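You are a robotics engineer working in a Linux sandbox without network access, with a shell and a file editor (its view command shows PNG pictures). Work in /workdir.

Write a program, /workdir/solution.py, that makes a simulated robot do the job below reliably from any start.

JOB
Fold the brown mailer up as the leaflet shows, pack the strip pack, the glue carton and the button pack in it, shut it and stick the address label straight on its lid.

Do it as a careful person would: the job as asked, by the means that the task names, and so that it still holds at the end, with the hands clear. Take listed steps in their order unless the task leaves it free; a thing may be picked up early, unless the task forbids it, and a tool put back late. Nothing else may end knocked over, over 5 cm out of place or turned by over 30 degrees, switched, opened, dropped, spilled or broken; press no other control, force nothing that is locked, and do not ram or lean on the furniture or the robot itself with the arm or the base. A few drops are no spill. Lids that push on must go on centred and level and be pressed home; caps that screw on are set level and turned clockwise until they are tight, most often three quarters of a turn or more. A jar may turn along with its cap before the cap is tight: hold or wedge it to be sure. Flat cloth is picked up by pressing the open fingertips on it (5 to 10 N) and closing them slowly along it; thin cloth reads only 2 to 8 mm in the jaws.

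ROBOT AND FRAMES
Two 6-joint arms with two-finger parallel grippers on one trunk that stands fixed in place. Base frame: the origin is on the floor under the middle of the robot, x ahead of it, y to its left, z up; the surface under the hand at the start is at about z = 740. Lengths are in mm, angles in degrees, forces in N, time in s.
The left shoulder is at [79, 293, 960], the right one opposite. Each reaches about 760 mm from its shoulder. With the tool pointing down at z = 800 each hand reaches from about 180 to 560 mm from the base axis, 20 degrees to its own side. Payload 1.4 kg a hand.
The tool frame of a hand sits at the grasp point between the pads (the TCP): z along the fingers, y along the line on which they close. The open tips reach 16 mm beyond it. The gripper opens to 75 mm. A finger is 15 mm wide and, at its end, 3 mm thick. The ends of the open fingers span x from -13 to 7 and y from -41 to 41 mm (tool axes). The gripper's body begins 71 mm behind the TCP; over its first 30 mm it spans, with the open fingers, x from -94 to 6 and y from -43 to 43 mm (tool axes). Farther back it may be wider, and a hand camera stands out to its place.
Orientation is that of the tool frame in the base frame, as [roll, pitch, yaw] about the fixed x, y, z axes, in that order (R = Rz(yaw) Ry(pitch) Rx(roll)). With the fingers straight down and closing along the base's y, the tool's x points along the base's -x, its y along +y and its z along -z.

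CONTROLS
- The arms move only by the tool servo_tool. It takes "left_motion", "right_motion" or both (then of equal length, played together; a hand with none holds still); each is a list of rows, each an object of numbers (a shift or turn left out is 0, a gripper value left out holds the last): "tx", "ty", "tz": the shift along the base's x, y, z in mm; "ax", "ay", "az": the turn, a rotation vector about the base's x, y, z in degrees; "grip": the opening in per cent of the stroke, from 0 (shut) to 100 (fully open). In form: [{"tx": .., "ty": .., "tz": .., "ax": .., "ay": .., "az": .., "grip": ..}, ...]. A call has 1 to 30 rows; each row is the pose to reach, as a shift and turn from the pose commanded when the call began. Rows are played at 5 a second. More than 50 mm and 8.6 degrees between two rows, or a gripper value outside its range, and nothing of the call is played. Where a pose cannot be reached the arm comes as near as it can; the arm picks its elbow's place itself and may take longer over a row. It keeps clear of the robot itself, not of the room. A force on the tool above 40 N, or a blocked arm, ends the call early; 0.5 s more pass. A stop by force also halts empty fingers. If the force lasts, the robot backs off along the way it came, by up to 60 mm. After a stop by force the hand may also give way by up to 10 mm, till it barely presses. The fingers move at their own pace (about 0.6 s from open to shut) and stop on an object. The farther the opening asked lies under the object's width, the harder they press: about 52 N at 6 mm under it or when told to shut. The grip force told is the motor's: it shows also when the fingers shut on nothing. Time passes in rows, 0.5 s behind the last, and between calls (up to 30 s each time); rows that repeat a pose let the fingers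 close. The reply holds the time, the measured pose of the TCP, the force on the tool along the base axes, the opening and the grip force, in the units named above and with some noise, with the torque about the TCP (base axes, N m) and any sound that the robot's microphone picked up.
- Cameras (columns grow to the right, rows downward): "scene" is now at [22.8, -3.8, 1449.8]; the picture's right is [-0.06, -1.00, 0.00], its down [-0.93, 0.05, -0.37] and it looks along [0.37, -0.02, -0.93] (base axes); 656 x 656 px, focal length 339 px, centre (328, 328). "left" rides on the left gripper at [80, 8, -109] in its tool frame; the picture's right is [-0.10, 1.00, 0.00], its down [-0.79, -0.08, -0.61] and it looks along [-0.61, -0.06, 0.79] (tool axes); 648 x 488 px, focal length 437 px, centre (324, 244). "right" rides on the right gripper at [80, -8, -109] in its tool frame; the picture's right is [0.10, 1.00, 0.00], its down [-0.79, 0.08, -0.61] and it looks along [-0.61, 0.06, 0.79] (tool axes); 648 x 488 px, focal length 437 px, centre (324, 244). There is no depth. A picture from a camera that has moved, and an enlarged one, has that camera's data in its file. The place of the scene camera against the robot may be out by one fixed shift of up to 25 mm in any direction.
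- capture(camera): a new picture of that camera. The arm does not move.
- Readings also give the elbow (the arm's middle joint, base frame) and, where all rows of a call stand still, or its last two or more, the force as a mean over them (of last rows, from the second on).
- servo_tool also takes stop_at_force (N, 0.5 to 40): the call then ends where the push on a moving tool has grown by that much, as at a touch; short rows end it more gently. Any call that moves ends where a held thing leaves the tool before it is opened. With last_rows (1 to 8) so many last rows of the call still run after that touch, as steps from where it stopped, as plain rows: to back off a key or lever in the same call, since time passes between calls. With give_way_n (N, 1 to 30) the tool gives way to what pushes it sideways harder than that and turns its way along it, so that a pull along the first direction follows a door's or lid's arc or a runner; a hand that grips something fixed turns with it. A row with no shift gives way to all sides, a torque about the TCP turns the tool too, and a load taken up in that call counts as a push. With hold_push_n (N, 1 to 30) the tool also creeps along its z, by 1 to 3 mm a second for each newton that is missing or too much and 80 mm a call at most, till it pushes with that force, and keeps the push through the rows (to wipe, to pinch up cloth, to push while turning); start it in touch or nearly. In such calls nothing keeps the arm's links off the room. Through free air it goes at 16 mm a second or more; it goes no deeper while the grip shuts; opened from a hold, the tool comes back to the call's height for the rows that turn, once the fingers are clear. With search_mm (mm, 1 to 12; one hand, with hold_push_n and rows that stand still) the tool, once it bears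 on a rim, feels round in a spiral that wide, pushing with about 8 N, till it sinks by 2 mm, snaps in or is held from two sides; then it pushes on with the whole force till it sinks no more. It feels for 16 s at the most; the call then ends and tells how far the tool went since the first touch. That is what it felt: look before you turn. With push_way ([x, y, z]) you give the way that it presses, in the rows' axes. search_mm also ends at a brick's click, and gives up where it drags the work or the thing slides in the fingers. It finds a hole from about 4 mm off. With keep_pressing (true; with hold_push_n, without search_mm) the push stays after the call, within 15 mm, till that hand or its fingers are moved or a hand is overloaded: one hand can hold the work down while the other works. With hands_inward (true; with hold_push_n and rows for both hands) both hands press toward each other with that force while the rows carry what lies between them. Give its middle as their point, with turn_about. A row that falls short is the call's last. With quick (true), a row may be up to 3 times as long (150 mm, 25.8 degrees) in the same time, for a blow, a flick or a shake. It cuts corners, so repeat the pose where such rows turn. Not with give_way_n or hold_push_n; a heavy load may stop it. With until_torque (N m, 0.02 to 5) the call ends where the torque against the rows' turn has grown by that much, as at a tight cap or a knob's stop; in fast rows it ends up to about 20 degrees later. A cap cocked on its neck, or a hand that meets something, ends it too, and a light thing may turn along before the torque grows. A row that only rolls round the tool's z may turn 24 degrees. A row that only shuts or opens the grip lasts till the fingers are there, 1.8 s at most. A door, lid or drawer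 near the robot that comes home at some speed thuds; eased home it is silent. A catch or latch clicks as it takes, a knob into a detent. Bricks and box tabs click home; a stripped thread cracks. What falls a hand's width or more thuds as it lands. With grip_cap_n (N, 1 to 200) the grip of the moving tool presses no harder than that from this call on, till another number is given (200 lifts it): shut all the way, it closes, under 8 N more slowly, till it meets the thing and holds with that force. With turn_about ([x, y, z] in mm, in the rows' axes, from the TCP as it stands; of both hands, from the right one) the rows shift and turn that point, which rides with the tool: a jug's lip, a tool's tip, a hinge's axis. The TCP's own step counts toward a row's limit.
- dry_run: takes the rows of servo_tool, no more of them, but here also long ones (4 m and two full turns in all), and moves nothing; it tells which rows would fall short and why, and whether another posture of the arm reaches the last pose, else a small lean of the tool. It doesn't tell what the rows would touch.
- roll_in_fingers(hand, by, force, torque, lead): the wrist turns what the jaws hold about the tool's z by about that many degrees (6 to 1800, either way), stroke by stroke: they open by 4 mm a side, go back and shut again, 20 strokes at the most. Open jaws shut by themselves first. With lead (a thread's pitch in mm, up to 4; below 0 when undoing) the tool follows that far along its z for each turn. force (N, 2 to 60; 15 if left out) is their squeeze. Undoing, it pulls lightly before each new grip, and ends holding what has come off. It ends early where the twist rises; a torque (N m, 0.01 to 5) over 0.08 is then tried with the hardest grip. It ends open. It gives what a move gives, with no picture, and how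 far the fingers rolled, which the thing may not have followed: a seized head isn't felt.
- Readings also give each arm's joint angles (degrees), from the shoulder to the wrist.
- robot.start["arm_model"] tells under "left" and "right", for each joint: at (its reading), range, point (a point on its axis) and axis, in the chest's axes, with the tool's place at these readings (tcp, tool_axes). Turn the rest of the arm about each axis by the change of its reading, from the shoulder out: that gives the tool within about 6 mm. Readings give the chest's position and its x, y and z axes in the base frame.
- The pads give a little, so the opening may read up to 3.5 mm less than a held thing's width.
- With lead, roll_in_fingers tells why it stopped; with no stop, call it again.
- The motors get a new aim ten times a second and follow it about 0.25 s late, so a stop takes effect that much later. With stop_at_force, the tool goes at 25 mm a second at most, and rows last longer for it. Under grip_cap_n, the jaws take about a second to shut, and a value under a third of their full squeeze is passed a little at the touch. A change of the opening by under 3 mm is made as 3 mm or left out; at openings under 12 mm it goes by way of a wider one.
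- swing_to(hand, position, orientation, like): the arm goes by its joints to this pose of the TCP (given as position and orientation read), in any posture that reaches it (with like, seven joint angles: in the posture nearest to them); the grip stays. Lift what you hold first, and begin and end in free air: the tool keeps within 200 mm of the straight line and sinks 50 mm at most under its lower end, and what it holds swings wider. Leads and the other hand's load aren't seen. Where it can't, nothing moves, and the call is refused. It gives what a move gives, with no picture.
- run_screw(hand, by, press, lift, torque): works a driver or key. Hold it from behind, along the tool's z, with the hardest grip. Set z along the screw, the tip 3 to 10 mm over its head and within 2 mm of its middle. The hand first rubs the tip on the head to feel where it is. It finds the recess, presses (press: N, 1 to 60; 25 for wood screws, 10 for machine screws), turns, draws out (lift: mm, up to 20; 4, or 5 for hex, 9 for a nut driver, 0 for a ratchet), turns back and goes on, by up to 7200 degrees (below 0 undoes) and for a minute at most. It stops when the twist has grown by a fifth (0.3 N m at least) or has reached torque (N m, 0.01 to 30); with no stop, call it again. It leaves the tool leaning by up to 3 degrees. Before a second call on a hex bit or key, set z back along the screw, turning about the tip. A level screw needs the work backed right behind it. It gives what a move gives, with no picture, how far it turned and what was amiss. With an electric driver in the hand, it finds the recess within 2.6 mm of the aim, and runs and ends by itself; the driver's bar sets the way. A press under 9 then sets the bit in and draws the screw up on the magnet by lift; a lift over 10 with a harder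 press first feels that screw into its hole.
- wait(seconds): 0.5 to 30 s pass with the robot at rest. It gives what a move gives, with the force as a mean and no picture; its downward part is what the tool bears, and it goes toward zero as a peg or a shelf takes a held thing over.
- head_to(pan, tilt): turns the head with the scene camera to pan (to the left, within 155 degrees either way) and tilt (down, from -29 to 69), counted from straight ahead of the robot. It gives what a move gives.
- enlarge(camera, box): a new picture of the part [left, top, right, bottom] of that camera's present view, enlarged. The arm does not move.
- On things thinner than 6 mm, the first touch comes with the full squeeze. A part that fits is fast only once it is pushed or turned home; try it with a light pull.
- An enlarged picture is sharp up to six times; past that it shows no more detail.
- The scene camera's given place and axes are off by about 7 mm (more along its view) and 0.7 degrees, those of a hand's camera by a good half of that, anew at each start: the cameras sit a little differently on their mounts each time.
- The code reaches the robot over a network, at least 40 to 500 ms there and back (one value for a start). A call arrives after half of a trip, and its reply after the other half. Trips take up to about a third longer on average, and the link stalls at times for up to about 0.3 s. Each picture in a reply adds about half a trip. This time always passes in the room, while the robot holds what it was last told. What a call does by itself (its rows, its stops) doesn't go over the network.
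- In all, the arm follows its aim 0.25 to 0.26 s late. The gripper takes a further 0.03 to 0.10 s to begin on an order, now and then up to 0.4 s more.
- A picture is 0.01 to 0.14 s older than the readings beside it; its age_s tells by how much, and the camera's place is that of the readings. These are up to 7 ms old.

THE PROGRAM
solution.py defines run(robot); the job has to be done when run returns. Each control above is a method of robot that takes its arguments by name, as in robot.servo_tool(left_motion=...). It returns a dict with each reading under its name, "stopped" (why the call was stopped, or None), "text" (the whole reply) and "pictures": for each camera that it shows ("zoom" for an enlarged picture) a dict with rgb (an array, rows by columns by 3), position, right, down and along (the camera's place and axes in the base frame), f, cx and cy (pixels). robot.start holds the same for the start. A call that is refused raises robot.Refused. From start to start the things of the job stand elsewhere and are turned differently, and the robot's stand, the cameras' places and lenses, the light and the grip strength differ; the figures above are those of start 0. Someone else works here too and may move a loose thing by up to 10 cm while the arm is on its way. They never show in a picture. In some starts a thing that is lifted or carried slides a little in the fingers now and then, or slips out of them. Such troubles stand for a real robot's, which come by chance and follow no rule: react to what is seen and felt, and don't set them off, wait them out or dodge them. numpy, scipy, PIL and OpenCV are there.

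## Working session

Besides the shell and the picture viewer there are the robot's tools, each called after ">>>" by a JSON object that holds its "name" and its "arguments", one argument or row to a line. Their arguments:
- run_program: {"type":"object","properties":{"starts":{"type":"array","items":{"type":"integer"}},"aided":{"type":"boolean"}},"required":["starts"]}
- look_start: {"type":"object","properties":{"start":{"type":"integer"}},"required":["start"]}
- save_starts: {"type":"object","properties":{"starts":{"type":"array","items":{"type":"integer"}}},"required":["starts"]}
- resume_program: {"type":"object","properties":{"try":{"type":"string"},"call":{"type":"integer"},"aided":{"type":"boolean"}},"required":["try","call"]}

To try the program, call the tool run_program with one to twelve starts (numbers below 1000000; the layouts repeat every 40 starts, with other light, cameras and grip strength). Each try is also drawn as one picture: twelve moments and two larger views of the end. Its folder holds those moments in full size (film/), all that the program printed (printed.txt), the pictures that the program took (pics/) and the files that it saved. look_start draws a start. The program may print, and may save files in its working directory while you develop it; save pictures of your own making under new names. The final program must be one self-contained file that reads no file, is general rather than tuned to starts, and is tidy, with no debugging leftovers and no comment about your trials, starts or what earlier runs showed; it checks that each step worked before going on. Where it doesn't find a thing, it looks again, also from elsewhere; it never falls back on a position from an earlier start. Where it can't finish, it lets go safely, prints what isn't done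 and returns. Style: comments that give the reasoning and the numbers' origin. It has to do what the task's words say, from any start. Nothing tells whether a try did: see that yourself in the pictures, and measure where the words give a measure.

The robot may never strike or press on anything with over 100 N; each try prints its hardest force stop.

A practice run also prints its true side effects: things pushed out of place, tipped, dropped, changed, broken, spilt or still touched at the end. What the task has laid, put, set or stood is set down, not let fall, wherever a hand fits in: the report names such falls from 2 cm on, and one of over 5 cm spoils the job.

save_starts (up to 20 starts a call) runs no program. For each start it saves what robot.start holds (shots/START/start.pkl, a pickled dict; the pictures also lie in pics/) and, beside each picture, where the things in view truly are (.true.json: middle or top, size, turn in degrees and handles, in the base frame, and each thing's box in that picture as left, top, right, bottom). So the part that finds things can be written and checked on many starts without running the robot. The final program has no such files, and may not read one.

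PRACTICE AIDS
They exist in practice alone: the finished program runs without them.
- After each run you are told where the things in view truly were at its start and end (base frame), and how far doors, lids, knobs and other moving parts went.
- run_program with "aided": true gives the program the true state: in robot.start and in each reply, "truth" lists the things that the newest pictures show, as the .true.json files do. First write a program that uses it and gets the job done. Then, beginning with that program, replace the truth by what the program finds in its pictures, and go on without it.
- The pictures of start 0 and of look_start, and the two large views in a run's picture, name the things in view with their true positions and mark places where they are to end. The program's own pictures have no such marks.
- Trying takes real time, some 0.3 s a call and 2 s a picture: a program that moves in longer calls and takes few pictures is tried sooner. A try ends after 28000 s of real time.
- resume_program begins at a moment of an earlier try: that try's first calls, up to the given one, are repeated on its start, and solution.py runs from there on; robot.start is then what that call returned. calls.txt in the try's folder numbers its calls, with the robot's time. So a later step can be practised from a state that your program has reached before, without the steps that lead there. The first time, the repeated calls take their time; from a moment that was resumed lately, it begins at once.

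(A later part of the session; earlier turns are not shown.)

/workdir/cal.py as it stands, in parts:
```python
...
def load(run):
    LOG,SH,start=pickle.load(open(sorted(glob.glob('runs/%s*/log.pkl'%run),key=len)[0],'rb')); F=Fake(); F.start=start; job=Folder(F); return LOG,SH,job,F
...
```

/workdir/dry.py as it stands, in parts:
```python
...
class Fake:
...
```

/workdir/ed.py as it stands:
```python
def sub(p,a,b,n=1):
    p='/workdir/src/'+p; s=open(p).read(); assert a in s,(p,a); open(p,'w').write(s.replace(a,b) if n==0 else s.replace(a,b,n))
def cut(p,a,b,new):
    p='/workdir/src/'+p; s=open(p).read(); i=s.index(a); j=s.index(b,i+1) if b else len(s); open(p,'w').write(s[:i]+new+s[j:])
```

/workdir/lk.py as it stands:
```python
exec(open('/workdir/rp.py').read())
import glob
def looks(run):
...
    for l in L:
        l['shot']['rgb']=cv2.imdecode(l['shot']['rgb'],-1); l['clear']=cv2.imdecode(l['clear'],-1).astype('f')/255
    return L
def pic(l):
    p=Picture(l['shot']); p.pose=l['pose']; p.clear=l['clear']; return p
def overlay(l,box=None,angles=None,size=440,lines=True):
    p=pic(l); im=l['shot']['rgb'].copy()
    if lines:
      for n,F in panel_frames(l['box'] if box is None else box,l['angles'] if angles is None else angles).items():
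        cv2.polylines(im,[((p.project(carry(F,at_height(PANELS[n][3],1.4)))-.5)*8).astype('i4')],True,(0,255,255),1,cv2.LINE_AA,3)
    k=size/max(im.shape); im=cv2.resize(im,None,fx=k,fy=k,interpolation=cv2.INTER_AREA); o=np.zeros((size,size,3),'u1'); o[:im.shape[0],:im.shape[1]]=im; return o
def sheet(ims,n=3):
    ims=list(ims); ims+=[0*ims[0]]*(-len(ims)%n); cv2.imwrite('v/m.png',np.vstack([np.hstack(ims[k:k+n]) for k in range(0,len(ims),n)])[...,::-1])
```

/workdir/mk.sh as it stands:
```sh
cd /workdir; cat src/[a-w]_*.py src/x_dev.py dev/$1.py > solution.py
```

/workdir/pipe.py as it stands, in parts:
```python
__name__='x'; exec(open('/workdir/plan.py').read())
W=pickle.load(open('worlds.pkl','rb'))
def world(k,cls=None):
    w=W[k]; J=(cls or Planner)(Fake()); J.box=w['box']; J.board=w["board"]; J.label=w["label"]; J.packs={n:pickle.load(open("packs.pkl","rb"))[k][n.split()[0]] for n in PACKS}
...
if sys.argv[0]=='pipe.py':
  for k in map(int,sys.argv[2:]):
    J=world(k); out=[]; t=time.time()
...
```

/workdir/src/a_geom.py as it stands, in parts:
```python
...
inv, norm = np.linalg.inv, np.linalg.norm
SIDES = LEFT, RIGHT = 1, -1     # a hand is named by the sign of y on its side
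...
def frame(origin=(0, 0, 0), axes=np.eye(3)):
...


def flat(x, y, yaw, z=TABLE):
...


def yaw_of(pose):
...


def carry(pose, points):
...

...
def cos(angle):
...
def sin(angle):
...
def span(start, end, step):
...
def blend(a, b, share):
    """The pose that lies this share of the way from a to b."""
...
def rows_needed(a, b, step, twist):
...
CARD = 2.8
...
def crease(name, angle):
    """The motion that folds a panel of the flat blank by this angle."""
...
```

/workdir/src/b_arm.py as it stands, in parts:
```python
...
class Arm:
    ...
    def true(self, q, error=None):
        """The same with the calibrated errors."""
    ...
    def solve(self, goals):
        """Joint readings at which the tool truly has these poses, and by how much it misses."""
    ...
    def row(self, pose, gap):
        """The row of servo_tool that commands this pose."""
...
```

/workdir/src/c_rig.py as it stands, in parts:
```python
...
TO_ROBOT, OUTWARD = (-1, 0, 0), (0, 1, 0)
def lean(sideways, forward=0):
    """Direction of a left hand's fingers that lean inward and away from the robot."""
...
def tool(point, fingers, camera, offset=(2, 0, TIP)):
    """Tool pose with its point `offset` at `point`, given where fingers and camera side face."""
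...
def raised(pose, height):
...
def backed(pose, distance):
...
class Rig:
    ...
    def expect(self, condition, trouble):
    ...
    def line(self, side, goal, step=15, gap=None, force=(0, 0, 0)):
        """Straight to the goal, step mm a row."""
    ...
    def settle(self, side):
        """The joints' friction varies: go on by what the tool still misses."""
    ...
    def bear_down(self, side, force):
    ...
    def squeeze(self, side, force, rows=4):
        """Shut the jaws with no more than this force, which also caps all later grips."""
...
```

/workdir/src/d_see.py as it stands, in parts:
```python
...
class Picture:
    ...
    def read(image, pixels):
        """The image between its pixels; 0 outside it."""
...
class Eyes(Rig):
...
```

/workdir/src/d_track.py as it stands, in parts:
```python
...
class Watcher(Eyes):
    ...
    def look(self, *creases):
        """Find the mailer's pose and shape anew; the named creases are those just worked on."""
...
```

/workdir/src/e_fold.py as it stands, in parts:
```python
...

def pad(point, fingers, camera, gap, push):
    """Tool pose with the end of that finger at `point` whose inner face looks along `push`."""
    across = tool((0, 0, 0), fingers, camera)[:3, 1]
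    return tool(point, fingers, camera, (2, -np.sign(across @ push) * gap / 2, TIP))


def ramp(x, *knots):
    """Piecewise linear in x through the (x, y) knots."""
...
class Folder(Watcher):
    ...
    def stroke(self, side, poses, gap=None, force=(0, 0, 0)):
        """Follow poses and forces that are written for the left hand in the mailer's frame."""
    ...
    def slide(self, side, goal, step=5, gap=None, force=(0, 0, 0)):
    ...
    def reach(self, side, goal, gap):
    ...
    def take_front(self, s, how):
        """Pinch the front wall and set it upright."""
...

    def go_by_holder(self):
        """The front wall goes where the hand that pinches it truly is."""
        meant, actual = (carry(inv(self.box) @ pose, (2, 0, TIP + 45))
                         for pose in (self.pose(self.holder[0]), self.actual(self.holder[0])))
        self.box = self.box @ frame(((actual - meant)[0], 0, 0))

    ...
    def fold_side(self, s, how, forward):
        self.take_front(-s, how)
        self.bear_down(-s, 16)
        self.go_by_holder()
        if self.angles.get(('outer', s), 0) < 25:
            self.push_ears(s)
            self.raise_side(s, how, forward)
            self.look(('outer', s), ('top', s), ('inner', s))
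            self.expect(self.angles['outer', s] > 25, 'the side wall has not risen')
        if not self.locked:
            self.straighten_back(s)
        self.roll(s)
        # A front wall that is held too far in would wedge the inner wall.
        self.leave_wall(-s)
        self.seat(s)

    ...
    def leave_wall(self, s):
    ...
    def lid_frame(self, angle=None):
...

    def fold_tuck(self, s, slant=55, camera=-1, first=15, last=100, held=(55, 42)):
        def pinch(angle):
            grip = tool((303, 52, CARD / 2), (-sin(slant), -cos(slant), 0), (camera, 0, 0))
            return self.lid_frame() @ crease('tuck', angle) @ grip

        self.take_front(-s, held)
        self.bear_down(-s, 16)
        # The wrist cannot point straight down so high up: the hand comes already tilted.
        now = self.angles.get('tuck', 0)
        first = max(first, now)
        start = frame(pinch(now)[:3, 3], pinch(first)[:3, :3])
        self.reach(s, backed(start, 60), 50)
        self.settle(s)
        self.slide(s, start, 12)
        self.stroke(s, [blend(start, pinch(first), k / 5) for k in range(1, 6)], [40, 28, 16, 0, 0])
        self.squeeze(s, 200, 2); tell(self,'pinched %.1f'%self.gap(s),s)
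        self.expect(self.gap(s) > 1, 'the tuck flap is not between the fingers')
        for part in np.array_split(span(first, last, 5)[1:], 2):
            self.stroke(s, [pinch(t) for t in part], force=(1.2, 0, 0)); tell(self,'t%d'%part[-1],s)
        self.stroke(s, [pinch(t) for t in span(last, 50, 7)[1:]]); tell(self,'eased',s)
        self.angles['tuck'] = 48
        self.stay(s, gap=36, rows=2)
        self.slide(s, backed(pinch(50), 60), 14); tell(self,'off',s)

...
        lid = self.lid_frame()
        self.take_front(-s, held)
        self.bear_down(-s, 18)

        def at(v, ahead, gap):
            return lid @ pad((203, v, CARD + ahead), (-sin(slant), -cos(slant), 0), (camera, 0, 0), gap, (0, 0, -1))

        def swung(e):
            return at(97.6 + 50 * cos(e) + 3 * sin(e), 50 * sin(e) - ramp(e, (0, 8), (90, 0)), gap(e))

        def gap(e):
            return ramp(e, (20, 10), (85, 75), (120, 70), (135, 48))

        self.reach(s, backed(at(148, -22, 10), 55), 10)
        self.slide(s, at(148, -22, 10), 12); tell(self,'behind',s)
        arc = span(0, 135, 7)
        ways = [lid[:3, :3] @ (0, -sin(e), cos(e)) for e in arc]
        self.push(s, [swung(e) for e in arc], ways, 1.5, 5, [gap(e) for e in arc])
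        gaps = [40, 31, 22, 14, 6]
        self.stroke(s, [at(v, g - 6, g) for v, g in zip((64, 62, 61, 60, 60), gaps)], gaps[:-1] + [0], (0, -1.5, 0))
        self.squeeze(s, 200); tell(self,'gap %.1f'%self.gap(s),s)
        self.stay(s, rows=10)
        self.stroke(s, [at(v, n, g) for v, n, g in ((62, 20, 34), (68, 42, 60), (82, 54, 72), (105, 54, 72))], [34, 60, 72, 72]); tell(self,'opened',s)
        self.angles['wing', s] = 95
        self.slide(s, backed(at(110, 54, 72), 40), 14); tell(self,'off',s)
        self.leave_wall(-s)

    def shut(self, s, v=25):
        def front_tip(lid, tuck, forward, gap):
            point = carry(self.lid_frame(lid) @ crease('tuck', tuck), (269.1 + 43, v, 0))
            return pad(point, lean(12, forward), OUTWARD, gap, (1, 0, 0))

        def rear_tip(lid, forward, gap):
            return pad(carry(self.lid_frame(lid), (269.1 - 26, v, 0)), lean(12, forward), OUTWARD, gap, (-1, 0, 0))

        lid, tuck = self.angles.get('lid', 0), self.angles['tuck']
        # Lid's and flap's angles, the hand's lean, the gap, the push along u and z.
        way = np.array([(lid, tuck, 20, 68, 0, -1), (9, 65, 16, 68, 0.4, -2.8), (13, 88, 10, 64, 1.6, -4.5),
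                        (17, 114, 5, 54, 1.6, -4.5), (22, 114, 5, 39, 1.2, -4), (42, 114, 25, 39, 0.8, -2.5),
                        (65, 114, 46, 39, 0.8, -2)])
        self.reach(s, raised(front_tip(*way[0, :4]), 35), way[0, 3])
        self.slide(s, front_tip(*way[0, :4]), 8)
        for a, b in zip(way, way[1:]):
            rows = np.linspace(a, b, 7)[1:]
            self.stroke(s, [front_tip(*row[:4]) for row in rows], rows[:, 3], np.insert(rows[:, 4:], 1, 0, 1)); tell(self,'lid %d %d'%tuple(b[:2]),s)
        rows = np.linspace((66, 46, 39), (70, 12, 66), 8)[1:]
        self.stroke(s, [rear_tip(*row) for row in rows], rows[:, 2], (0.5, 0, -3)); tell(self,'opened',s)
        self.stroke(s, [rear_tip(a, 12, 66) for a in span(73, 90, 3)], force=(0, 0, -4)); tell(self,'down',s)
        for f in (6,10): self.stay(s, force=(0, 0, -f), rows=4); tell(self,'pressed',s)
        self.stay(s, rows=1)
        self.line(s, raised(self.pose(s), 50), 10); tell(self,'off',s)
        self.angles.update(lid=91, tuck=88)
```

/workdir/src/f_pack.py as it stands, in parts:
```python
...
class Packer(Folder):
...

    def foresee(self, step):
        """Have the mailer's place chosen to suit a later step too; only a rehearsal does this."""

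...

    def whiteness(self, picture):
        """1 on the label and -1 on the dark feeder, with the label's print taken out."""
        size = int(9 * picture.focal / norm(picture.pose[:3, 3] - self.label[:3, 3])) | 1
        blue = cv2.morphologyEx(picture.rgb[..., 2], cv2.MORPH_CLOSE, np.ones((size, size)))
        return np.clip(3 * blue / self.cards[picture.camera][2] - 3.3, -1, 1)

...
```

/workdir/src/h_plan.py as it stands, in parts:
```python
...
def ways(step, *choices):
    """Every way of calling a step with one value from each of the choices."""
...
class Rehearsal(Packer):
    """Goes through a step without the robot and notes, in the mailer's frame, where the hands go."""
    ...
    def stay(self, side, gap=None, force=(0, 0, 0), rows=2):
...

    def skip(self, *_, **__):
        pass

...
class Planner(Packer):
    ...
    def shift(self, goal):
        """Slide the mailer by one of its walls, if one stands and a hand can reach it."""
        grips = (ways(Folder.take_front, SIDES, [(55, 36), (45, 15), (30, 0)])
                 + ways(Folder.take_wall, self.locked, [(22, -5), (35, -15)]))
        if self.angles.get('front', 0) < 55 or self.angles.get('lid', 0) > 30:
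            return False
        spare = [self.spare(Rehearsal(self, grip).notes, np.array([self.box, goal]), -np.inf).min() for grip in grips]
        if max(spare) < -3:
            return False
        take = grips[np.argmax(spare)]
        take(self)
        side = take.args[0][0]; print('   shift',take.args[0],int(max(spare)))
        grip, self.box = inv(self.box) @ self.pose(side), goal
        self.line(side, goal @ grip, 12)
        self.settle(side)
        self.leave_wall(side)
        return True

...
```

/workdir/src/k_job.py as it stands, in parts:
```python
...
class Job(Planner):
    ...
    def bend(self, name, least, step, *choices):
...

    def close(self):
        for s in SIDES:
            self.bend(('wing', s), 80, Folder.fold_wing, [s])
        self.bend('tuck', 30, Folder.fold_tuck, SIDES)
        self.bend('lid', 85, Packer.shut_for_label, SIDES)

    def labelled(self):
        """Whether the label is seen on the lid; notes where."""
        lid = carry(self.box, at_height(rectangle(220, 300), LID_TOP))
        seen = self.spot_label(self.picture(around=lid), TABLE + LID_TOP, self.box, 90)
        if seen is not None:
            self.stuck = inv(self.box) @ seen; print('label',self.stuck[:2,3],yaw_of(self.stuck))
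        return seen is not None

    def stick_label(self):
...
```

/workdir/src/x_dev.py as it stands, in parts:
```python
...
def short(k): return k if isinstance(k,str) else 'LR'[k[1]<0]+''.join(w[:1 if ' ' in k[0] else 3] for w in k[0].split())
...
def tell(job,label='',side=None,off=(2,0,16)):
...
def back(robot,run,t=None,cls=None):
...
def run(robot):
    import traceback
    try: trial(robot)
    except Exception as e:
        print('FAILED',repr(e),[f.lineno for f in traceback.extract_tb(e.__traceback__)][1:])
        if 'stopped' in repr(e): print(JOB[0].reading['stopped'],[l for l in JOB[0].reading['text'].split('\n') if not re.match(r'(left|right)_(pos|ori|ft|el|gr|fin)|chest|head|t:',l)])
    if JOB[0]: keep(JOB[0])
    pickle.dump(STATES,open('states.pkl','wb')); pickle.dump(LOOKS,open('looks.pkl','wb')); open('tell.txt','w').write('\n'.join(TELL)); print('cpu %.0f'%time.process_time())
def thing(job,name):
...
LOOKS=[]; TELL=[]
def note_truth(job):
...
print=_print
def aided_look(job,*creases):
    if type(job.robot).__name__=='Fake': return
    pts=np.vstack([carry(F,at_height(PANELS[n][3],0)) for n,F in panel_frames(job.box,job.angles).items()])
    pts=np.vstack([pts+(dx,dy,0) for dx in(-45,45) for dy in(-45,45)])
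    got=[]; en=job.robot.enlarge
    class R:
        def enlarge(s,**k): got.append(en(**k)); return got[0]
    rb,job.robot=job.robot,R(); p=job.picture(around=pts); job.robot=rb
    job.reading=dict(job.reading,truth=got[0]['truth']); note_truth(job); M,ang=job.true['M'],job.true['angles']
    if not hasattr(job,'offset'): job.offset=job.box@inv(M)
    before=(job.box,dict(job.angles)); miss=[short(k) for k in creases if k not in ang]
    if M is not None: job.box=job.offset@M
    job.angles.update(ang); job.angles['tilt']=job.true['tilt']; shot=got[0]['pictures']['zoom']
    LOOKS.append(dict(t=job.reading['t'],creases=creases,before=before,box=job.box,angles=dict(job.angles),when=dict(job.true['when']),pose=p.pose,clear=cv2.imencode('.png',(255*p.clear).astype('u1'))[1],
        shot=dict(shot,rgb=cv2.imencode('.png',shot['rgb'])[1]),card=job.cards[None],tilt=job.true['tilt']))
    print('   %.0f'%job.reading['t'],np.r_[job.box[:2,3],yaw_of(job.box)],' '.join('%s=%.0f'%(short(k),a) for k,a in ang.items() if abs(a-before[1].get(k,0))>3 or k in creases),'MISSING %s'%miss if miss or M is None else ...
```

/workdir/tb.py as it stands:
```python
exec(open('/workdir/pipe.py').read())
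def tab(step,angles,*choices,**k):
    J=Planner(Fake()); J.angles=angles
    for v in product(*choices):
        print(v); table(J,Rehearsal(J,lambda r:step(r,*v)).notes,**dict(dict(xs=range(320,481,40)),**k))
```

```bash
cd /workdir; python3 - <<'E'
exec(open('/workdir/ed.py').read())
cut('e_fold.py',"    def fold_tuck(","    def fold_wing",'''    def fold_tuck(self, s, how, slant):
        """The flap is pinched and turned to the front. It is left springy, for its push on the
        front wall is what keeps the lid shut."""
        def pinch(angle, lid):
            grip = tool((303, 52, CARD / 2), (-sin(slant), -cos(slant), 0), (-1, 0, 0))
            return self.lid_frame(lid) @ crease('tuck', angle - lid) @ grip

        self.hold_front(-s, how)
        lid = self.angles.get('lid', 0)
        now = lid + self.angles.get('tuck', 0)
        # The wrist cannot point straight down so high up: the hand comes already tilted.
        first = max(now, 15)
        start = frame(pinch(now, lid)[:3, 3], pinch(first, lid)[:3, :3])
        self.reach(s, backed(start, 60), 50)
        self.settle(s)
        self.slide(s, start, 12)
        self.stroke(s, [blend(start, pinch(first, lid), k / 5) for k in range(1, 6)], [40, 28, 16, 0, 0])
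        self.squeeze(s, 200, 2); tell(self,'pinched %.1f'%self.gap(s),s)
        self.expect(self.gap(s) > 1, 'the tuck flap is not between the fingers')
        # The lid is held back, or its own crease would give instead.
        for part in np.array_split(span(first, 84, 5)[1:], 2):
            self.stroke(s, [pinch(a, ramp(a, (first, lid), (84, -7))) for a in part], force=(2.5, 0, 0)); tell(self,'t%d'%part[-1],s)
        self.stroke(s, [pinch(a, 0) for a in span(78, 46, 7)]); tell(self,'eased',s)
        self.angles.update(lid=0, tuck=46)
        self.stay(s, gap=36, rows=2)
        self.slide(s, backed(pinch(46, 0), 60), 14); tell(self,'off',s)
        self.leave_wall(-s)

''')
sub('e_fold.py',"    def fold_wing(self, s, slant=18, camera=-1, held=(55, 42)):","    def fold_wing(self, s, how, slant):")
sub('e_fold.py',"""        self.take_front(-s, held)
        self.bear_down(-s, 18)
""","""        self.hold_front(-s, how)
""")
sub('e_fold.py',"(camera, 0, 0), gap, (0, 0, -1))","(-1, 0, 0), gap, (0, 0, -1))")
sub('e_fold.py',"""    def go_by_holder(self):""","""    def hold_front(self, s, how):
        self.take_front(s, how)
        self.bear_down(s, 16)
        self.go_by_holder()

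    def go_by_holder(self):""")
sub('e_fold.py',"""        self.take_front(-s, how)
        self.bear_down(-s, 16)
        self.go_by_holder()
        if self""","""        self.hold_front(-s, how)
        if self""")
cut('e_fold.py',"    def shut(",None,'''    def shut(self, s, v, sideways):
        """The flap's end passes inside the front wall only when it is bent by over 105 degrees.
        One fingertip bends it, the other comes down on the lid, and the two carry it in."""
        def clamp(lid, tuck, wider=0):
            front = carry(self.lid_frame(lid) @ crease('tuck', tuck), (269.1 + S1, v, 0))
            rear = carry(self.lid_frame(lid), (269.1 - S2, v, 0))
            forward = np.degrees(np.arctan2(*(rear - front)[[2, 0]]))
            gap = min(norm(rear - front) + wider, 75)
            return pad(front, lean(sideways, max(forward, 4)), OUTWARD, gap, (1, 0, 0)), gap

        def rear_tip(lid, forward, gap):
            return pad(carry(self.lid_frame(lid), (269.1 - S2, v, 0)), lean(sideways, forward), OUTWARD, gap, (-1, 0, 0))

        lid, tuck = self.angles.get('lid', 0), self.angles['tuck']
        # The lid's and the flap's angles, how much wider the jaws stay, the push along u and z.
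        way = np.array([(lid, tuck, *WAY[0][2:]), *WAY[1:]])
        pose, gap = clamp(*way[0, :3])
        self.reach(s, raised(pose, 35), gap)
        self.settle(s)
        self.slide(s, pose, 8); tell(self,'touch',s)
        for a, b in zip(way, way[1:]):
            rows = np.linspace(a, b, 5)[1:]
            self.stroke(s, *zip(*[clamp(*row[:3]) for row in rows]), np.insert(rows[:, 3:], 1, 0, 1)); tell(self,'lid %d %d gap %.0f'%(*b[:2],self.gap(s)),s)
        pose, gap = clamp(*way[-1, :3])
        opened = rear_tip(way[-1, 0] + 3, 12, 75)
        self.stroke(s, [blend(pose, opened, k / 5) for k in range(1, 6)], np.linspace(gap, 75, 6)[1:], (0.5, 0, -3)); tell(self,'opened',s)
        self.stroke(s, [rear_tip(a, 12, 75) for a in span(73, 90, 3)], force=(0, 0, -4)); tell(self,'down',s)
        for f in (6,10): self.stay(s, force=(0, 0, -f), rows=4); tell(self,'pressed',s)
        self.stay(s, rows=1)
        self.line(s, raised(self.pose(s), 50), 10); tell(self,'off',s)
        self.angles.update(lid=91, tuck=88)


S1, S2 = 46, 42
WAY = [(0, 45, 8, 0, -1), (8, 68, 8, 0.3, -2.8), (17, 88, 6, 1.2, -4), (27, 102, 1, 1.5, -3.5), (38, 116, -1, 1.3, -2.5), (52, 116, -1, 1, -1.8), (67, 116, -1, 1, -1.5)]
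''')
cut('f_pack.py',"    def foresee(","    def whiteness","")
cut('h_plan.py',"    def foresee(","    def skip","")
cut('k_job.py',"    def close(","    def labelled",'''    def close(self):
        for s in SIDES:
            self.bend(('wing', s), 80, Folder.fold_wing, [s], FRONT_GRIPS, [22])
        self.bend('tuck', 30, Folder.fold_tuck, SIDES, FRONT_GRIPS, (40, 55))
        self.bend('lid', 85, Folder.shut, SIDES, (25, 45), [12])

''')
sub('e_fold.py',"def pad(","FRONT_GRIPS = [(55, 42), (45, 15)]      # v and sideways lean of a hand that pinches the front wall\n\n\ndef pad(")
sub('h_plan.py',"""        grips = (ways(Folder.take_front, SIDES, [(55, 36), (45, 15), (30, 0)])
                 + ways(Folder.take_wall, self.locked, [(22, -5), (35, -15)]))
""","""        free = [s for s in self.locked if self.angles.get(('wing', s), 0) < 20]
        grips = ways(Folder.take_front, SIDES, [*FRONT_GRIPS, (30, 0)]) + ways(Folder.take_wall, free, [(22, -5), (35, -15)])
""")
cut('x_dev.py',"def aided_look",None,'''def checked_look(job,*creases,_l=Watcher.look):
    if type(job.robot).__name__ in('Fake','NoneType'): return
    got=[]; rb=job.robot; pics=[]; before=(job.box,dict(job.angles)); seen=job.seen
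    class R:
        def enlarge(s,**k): got.append(rb.enlarge(**k)); return got[-1]
    def picture(**k): pics.append(Eyes.picture(job,**k)); return pics[-1]
    job.robot=R(); job.picture=picture
    try: _l(job,*creases)
    finally:
        job.robot=rb; del job.picture; shot=got[-1]['pictures']['zoom']; p=pics[-1]
        job.reading=dict(job.reading,truth=got[-1].get('truth')); note_truth(job); M,ang=job.true['M'],job.true['angles']; s=''
        if M is not None:
            if not hasattr(job,'offset'): job.offset=job.box@inv(M)
            d=inv(job.offset@M)@job.box
            if rows_needed(np.eye(4),d,4,1.5)>1: s+=' OFF'+str(np.r_[d[:2,3],yaw_of(d)])
            s+=''.join(' %s:%.0f/%.0f'%(short(k),job.angles[k],a) for k,a in ang.items() if abs(a-job.angles[k])>8 and job.reading['t']-job.true['when'][k]<1 and k[0] not in('top','inner'))
        with open('looks.pks','ab') as f: pickle.dump(dict(t=job.reading['t'],creases=creases,before=before,seen=seen,locked=job.locked,box=job.box,angles=dict(job.angles),true=job.true,pose=p.pose,clear=cv2.imencode('.png',(255*p.clear).astype('u1'))[1],
            shot=dict(shot,rgb=cv2.imencode('.jpg',shot['rgb'],[1,97])[1]),card=job.cards[None]),f)
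    print('   %.0f'%job.reading['t'],np.r_[job.box[:2,3],yaw_of(job.box)].round(),' '.join('%s=%.0f'%(short(k),a) for k,a in job.angles.items() if abs(a-seen.get(k,0))>4 or k in creases),s,'mis%s'%np.round(1000*np.array(job.misfit)) if max(job.misfit)>.01 else '')
Watcher.look=checked_look
''')
sub('x_dev.py',"pickle.dump(LOOKS,open('looks.pkl','wb')); ","")
sub('lk.py'.join(['../','']),"    L=pickle.load(open('runs/%s/looks.pkl'%run,'rb'))","""    if os.path.exists('runs/%s/looks.pks'%run):
        L=[]; f=open('runs/%s/looks.pks'%run,'rb')
        while f.peek(): L.append(pickle.load(f))
    else: L=pickle.load(open('runs/%s/looks.pkl'%run,'rb'))""")
E
cat > dev/g5.py <<'E'
def trial(robot):
    job=back(robot,'080_start36'); job.look()
    job.close(); job.stick_label()
TRIES=2
E
sh mk.sh g5; cat > t21.py <<'E'
__name__='x'; import sys; exec(open('/workdir/tb.py').read())
K=dict(xs=range(340,501,40))
Planner.locked=(1,-1)
tab(Folder.shut,A(**BOX,wings=(1,-1),tuck=46),[1],[25,45],[12,25],**K)
E
python3 t21.py; grep -n " 19[12][0-9]\.[0-9] s" runs/080_start36/calls.txt | head -20
```

```text
(1, 25, 12)
380          |         |         |         |         |..       |110      
340          |         |         |..       |010      |2210     |3331     
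(1, 25, 25)
460          |         |         |         |         |         |122.     
420          |         |         |         |         |1333     |56775    
380          |         |         | .0.     |13442    |467762   |778886   
340          |         |  00     |02343    |033344   |2333333  |1111111  
(1, 45, 12)
380          |         |         |         |         |00.      |1110     
340          |         |         |...      |011.     |2221.    |33321    
(1, 45, 25)
460          |         |         |         |         |         |2343     
420          |         |         |         |  .      |13442    |578873   
380          |         |         |  ..     |02443.   |367875   |5666665  
340          |         |  .0     |.13431   |.233331  |0122222  |.00000.. 
716:716 1913.7 s servo_tool
717:717 1915.5 s servo_tool
718:718 1917.3 s servo_tool
719:719 1918.7 s servo_tool
720:720 1919.7 s servo_tool
721:721 1920.7 s servo_tool
722:722 1922.1 s servo_tool
723:723 1923.7 s servo_tool
724:724 1927.1 s servo_tool
725:725 1928.1 s servo_tool
726:726 1928.4 s enlarge
```

```bash
cd /workdir; python3 - <<'E'
exec(open('/workdir/ed.py').read())
sub('e_fold.py',"max(forward, 4))","max(forward, ramp(lid + tuck, (45, 24), (130, 8))))")
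E
sh mk.sh g5; cat > t21.py <<'E'
__name__='x'; import sys; exec(open('/workdir/tb.py').read())
K=dict(xs=range(340,501,40))
Planner.locked=(1,-1)
tab(Folder.shut,A(**BOX,wings=(1,-1),tuck=46),[1],[25],[12,25,35],**K)
J=Planner(Fake()); J.angles=A(**BOX,wings=(1,-1),tuck=46); N=Rehearsal(J,lambda r:r.shut(1,25,25)).notes
for P in (flat(420,50,0),flat(400,0,10)):
  for n in N: pr=n[1][1]; _sys.stdout.write('%s %d %s %s\n'%(pr[0][:3,3],pr[1],J.arms[1].solve([P@pr[0]])[0][0],why(J,[n],P)))
E
python3 t21.py
```

```text
(1, 25, 12)
500          |0        |30       |53       |74       |75       |74       
460 .42      |765      |886.     |9972     |9983     |9972     |9960     
420 0686     |88981    |99983    |99994    |99993    |99982    |9996.    
380 07897    |79998.   |699991   |799992   |899980   |99996    |99984    
340 044444   |333333   |233344   |344455   |444445   |444553   |555550   
(1, 25, 25)
500          |         |12       |787      |9995     |9999     |9999.    
460          |1441     |7898     |89997    |99999    |99999.   |999992   
420  .551    |18898    |889993   |999999   |999999   |999999   |999999   
380  08885   |188999   |7799992  |5699998  |4799999  |5999999  |7788888  
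340  166664  |1444444  |2344444  |1244444. |03334442 |23333343 |11111110 
(1, 25, 35)
500          |         | 0       |7788     |88999    |999995   |999999   
460          | 022     |57788    |778898   |889999.  |9999997  |9999999  
420   120    | 37783   |577889.  |7889999  |7899999  |68999994 |79999996 
380   2777   | 477887  |5778999  |55799998 |24799999 |24899999 |25566666 
340   37777  | 4655555 |43444444 |00344444.| 03333444| 12222233|  .......
[ 70.7  29.9 302.1] 75 [ 27.6  23.2  67.5  57.2  78.2 -64.3] {}
[ 70.7  29.9 267.1] 75 [ 27.6  21.9  77.5  48.6  78.2 -64.3] {}
[ 42.5  29.9 243.5] 75 [ 28.5  20.3  83.   49.2  76.3 -62.2] {}
[ 21.8  29.9 213.4] 71 [ 28.8  20.6  87.9  48.4  74.1 -60.7] {}
[  3.6  29.9 184.6] 58 [ 29.2  21.3  92.6  46.6  72.2 -59.5] {}
[ -8.2  29.9 157.8] 48 [ 30.   20.5  99.9  39.9  72.4 -58.7] {}
[-22.1  29.9 142.3] 48 [ 33.7  12.9 116.6  21.6  78.9 -57.6] {}
[-33.4  29.9 123.7] 48 [ 37.9   9.  131.6   1.6  86.6 -57.6] {}
[-38.9  29.9 109.9] 48 [ 40.8   9.6 140.2 -13.4  92.1 -58.5] {}
[-48.9  29.9 114.6] 69 [ 35.9  12.3 124.2  15.4  79.2 -55.2] {}
[-51.4  29.9 115.7] 75 [ 34.7  14.2 119.8  21.9  76.1 -55. ] {}
[-58.2  29.9  86.1] 75 [ 35.4  16.9 124.4  14.5  76.4 -54.3] {}
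[-58.2  29.9 136.1] 75 [ 35.4  10.9 118.7  26.1  76.4 -54.3] {}
[ 70.7  29.9 302.1] 75 [ 35.9  22.8  68.4  54.8  88.2 -48.9] {}
[ 70.7  29.9 267.1] 75 [ 35.9  21.5  78.3  46.3  88.2 -48.9] {}
[ 42.5  29.9 243.5] 75 [ 37.2  20.3  83.4  46.1  85.4 -45.6] {}
[ 21.8  29.9 213.4] 71 [ 37.7  20.6  88.3  44.3  82.1 -43.2] {}
[  3.6  29.9 184.6] 58 [ 38.3  21.3  93.   41.5  79.3 -41.3] {}
[ -8.2  29.9 157.8] 48 [ 39.5  21.1  99.6  35.1  79.7 -40. ] {}
[-22.1  29.9 142.3] 48 [ 44.8  16.2 112.7  20.4  89.5 -39.1] {}
[-33.4  29.9 123.7] 48 [ 50.5  14.8 124.1   4.5 100.4 -39.6] {}
[-38.9  29.9 109.9] 48 [ 54.2  16.3 130.4  -7.2 107.9 -40.9] {}
[-48.9  29.9 114.6] 69 [ 47.9  16.6 118.8  14.6  90.  -35.9] {}
[-51.4  29.9 115.7] 75 [ 46.3  17.7 115.6  19.4  85.5 -35.3] {}
[-58.2  29.9  86.1] 75 [ 47.2  20.6 119.6  12.5  86.  -34.5] {}
[-58.2  29.9 136.1] 75 [ 47.2  14.9 114.2  23.7  86.  -34.5] {}
```

>>> {"name": "resume_program", "arguments": {
  "try": "080_start36",
  "call": 726,
  "aided": true
}}

```text
start 36: the program ran to its end; ended at 2192 s after 110 calls; force stops 0; side effects: none; picture: runs/081_start36/film.png
truly, at the start (base frame, mm): brown mailer middle [365.0, -1.0, 741.0], turned -83.0 degrees; strip pack middle [617.0, 342.0, 757.0], turned -90.0 degrees; brown mailer inside top [369.0, 0.0, 743.0], turned -83.0 degrees; glue carton middle [542.0, 343.0, 757.0], turned -90.0 degrees; button pack middle [467.0, 343.0, 757.0], turned -90.0 degrees; address label middle [374.0, -343.0, 815.0], turned -82.0 degrees; brown mailer right front ear middle [280.0, -147.0, 741.0], turned to -0.0 degrees (shut 90.0, open 0.0); brown mailer right outer wall middle [382.0, -145.0, 741.0], turned to 0.0 degrees (shut 90.0, open 0.0); brown mailer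 front wall middle [263.0, -13.0, 741.0], turned to 0.0 degrees (shut 90.0, open 0.0); brown mailer right wall top middle [387.0, -184.0, 741.0], turned to 0.0 degrees (shut 90.0, open 0.0); brown mailer right inner wall middle [391.0, -223.0, 741.0], turned to 0.0 degrees (shut 90.0, open 0.0); brown mailer right back ear middle [482.0, -123.0, 741.0], turned to 0.0 degrees (shut 90.0, open 0.0); brown mailer back wall middle [467.0, 11.0, 741.0], turned to -0.0 degrees (shut 90.0, open 0.0); brown mailer left front ear middle [248.0, 121.0, 741.0], turned to -0.0 degrees (shut 90.0, open 0.0); label feeder middle [406.0, -338.0, 777.0], turned -82.0 degrees; brown mailer left outer wall middle [348.0, 143.0, 741.0], turned to 0.0 degrees (shut 90.0, open 0.0)
truly, at the end (base frame, mm): brown mailer middle [438.0, 5.0, 741.0], turned -100.0 degrees; button pack middle [537.0, 356.0, 757.0], turned -89.0 degrees; address label middle [374.0, -343.0, 815.0], turned -82.0 degrees; label feeder middle [406.0, -339.0, 777.0], turned -82.0 degrees; order picking board middle [543.0, 343.0, 744.0], turned -90.0 degrees; brown mailer right wall top middle [420.0, -98.0, 815.0], turned to 88.4 degrees (shut 90.0, open 0.0); brown mailer right lid wing middle [418.0, -85.0, 832.0], turned to 99.9 degrees (shut 90.0, open 0.0); brown mailer left front ear middle [420.0, 115.0, 777.0], turned to 89.6 degrees (shut 90.0, open 0.0); brown mailer left wall top middle [457.0, 109.0, 815.0], turned to 85.3 degrees (shut 90.0, open 0.0); brown mailer right outer wall middle [419.0, -101.0, 778.0], turned to 89.6 degrees (shut 90.0, open 0.0); brown mailer right front ear middle [383.0, -92.0, 777.0], turned to 89.6 degrees (shut 90.0, open 0.0); brown mailer left lid wing middle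 [451.0, 97.0, 832.0], turned to 99.8 degrees (shut 90.0, open 0.0); brown mailer right inner wall middle [420.0, -94.0, 779.0], turned to 91.1 degrees (shut 90.0, open 0.0); brown mailer left outer wall middle [457.0, 112.0, 778.0], turned to 89.6 degrees (shut 90.0, open 0.0); brown mailer tuck flap middle [368.0, 18.0, 887.0], turned to 45.9 degrees (shut 90.0, open 0.0); brown mailer front wall middle [372.0, 17.0, 778.0], turned to 89.5 degrees (shut 90.0, open 0.0)
truly, parts that move: brown mailer right front ear turns from 90 (shut) to 0 (open) degrees: -0 at the start, -0 to 89.6 on the way, 89.6 at the end; brown mailer right outer wall turns from 90 (shut) to 0 (open) degrees: 0 at the start, 0 to 89.7 on the way, 89.6 at the end; brown mailer front wall turns from 90 (shut) to 0 (open) degrees: 0 at the start, 0 to 91 on the way, 89.5 at the end; brown mailer right wall top turns from 90 (shut) to 0 (open) degrees: 0 at the start, 0 to 90.2 on the way, 88.4 at the end; brown mailer right inner wall turns from 90 (shut) to 0 (open) degrees: 0 at the start, 0 to 91.1 on the way, 91.1 at the end; brown mailer right back ear turns from 90 (shut) to 0 (open) degrees: 0 at the start, 0 to 0 on the way, 0 at the end; brown mailer back wall turns from 90 (shut) to 0 (open) degrees: -0 at the start, -0 to 91.1 on the way, 91.1 at the end; brown mailer left front ear turns from 90 (shut) to 0 (open) degrees: -0 at the start, -0 to 89.6 on the way, 89.6 at the end
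FAILED ValueError('matmul: Input operand 1 has a mismatch in its core dimension 0, with gufunc signature (n?,k),(k,m?)->(n?,m?) (size 3 is different from 0)') [2192, 2076, 2024, 1922, 1974, 47]
cpu 41
```

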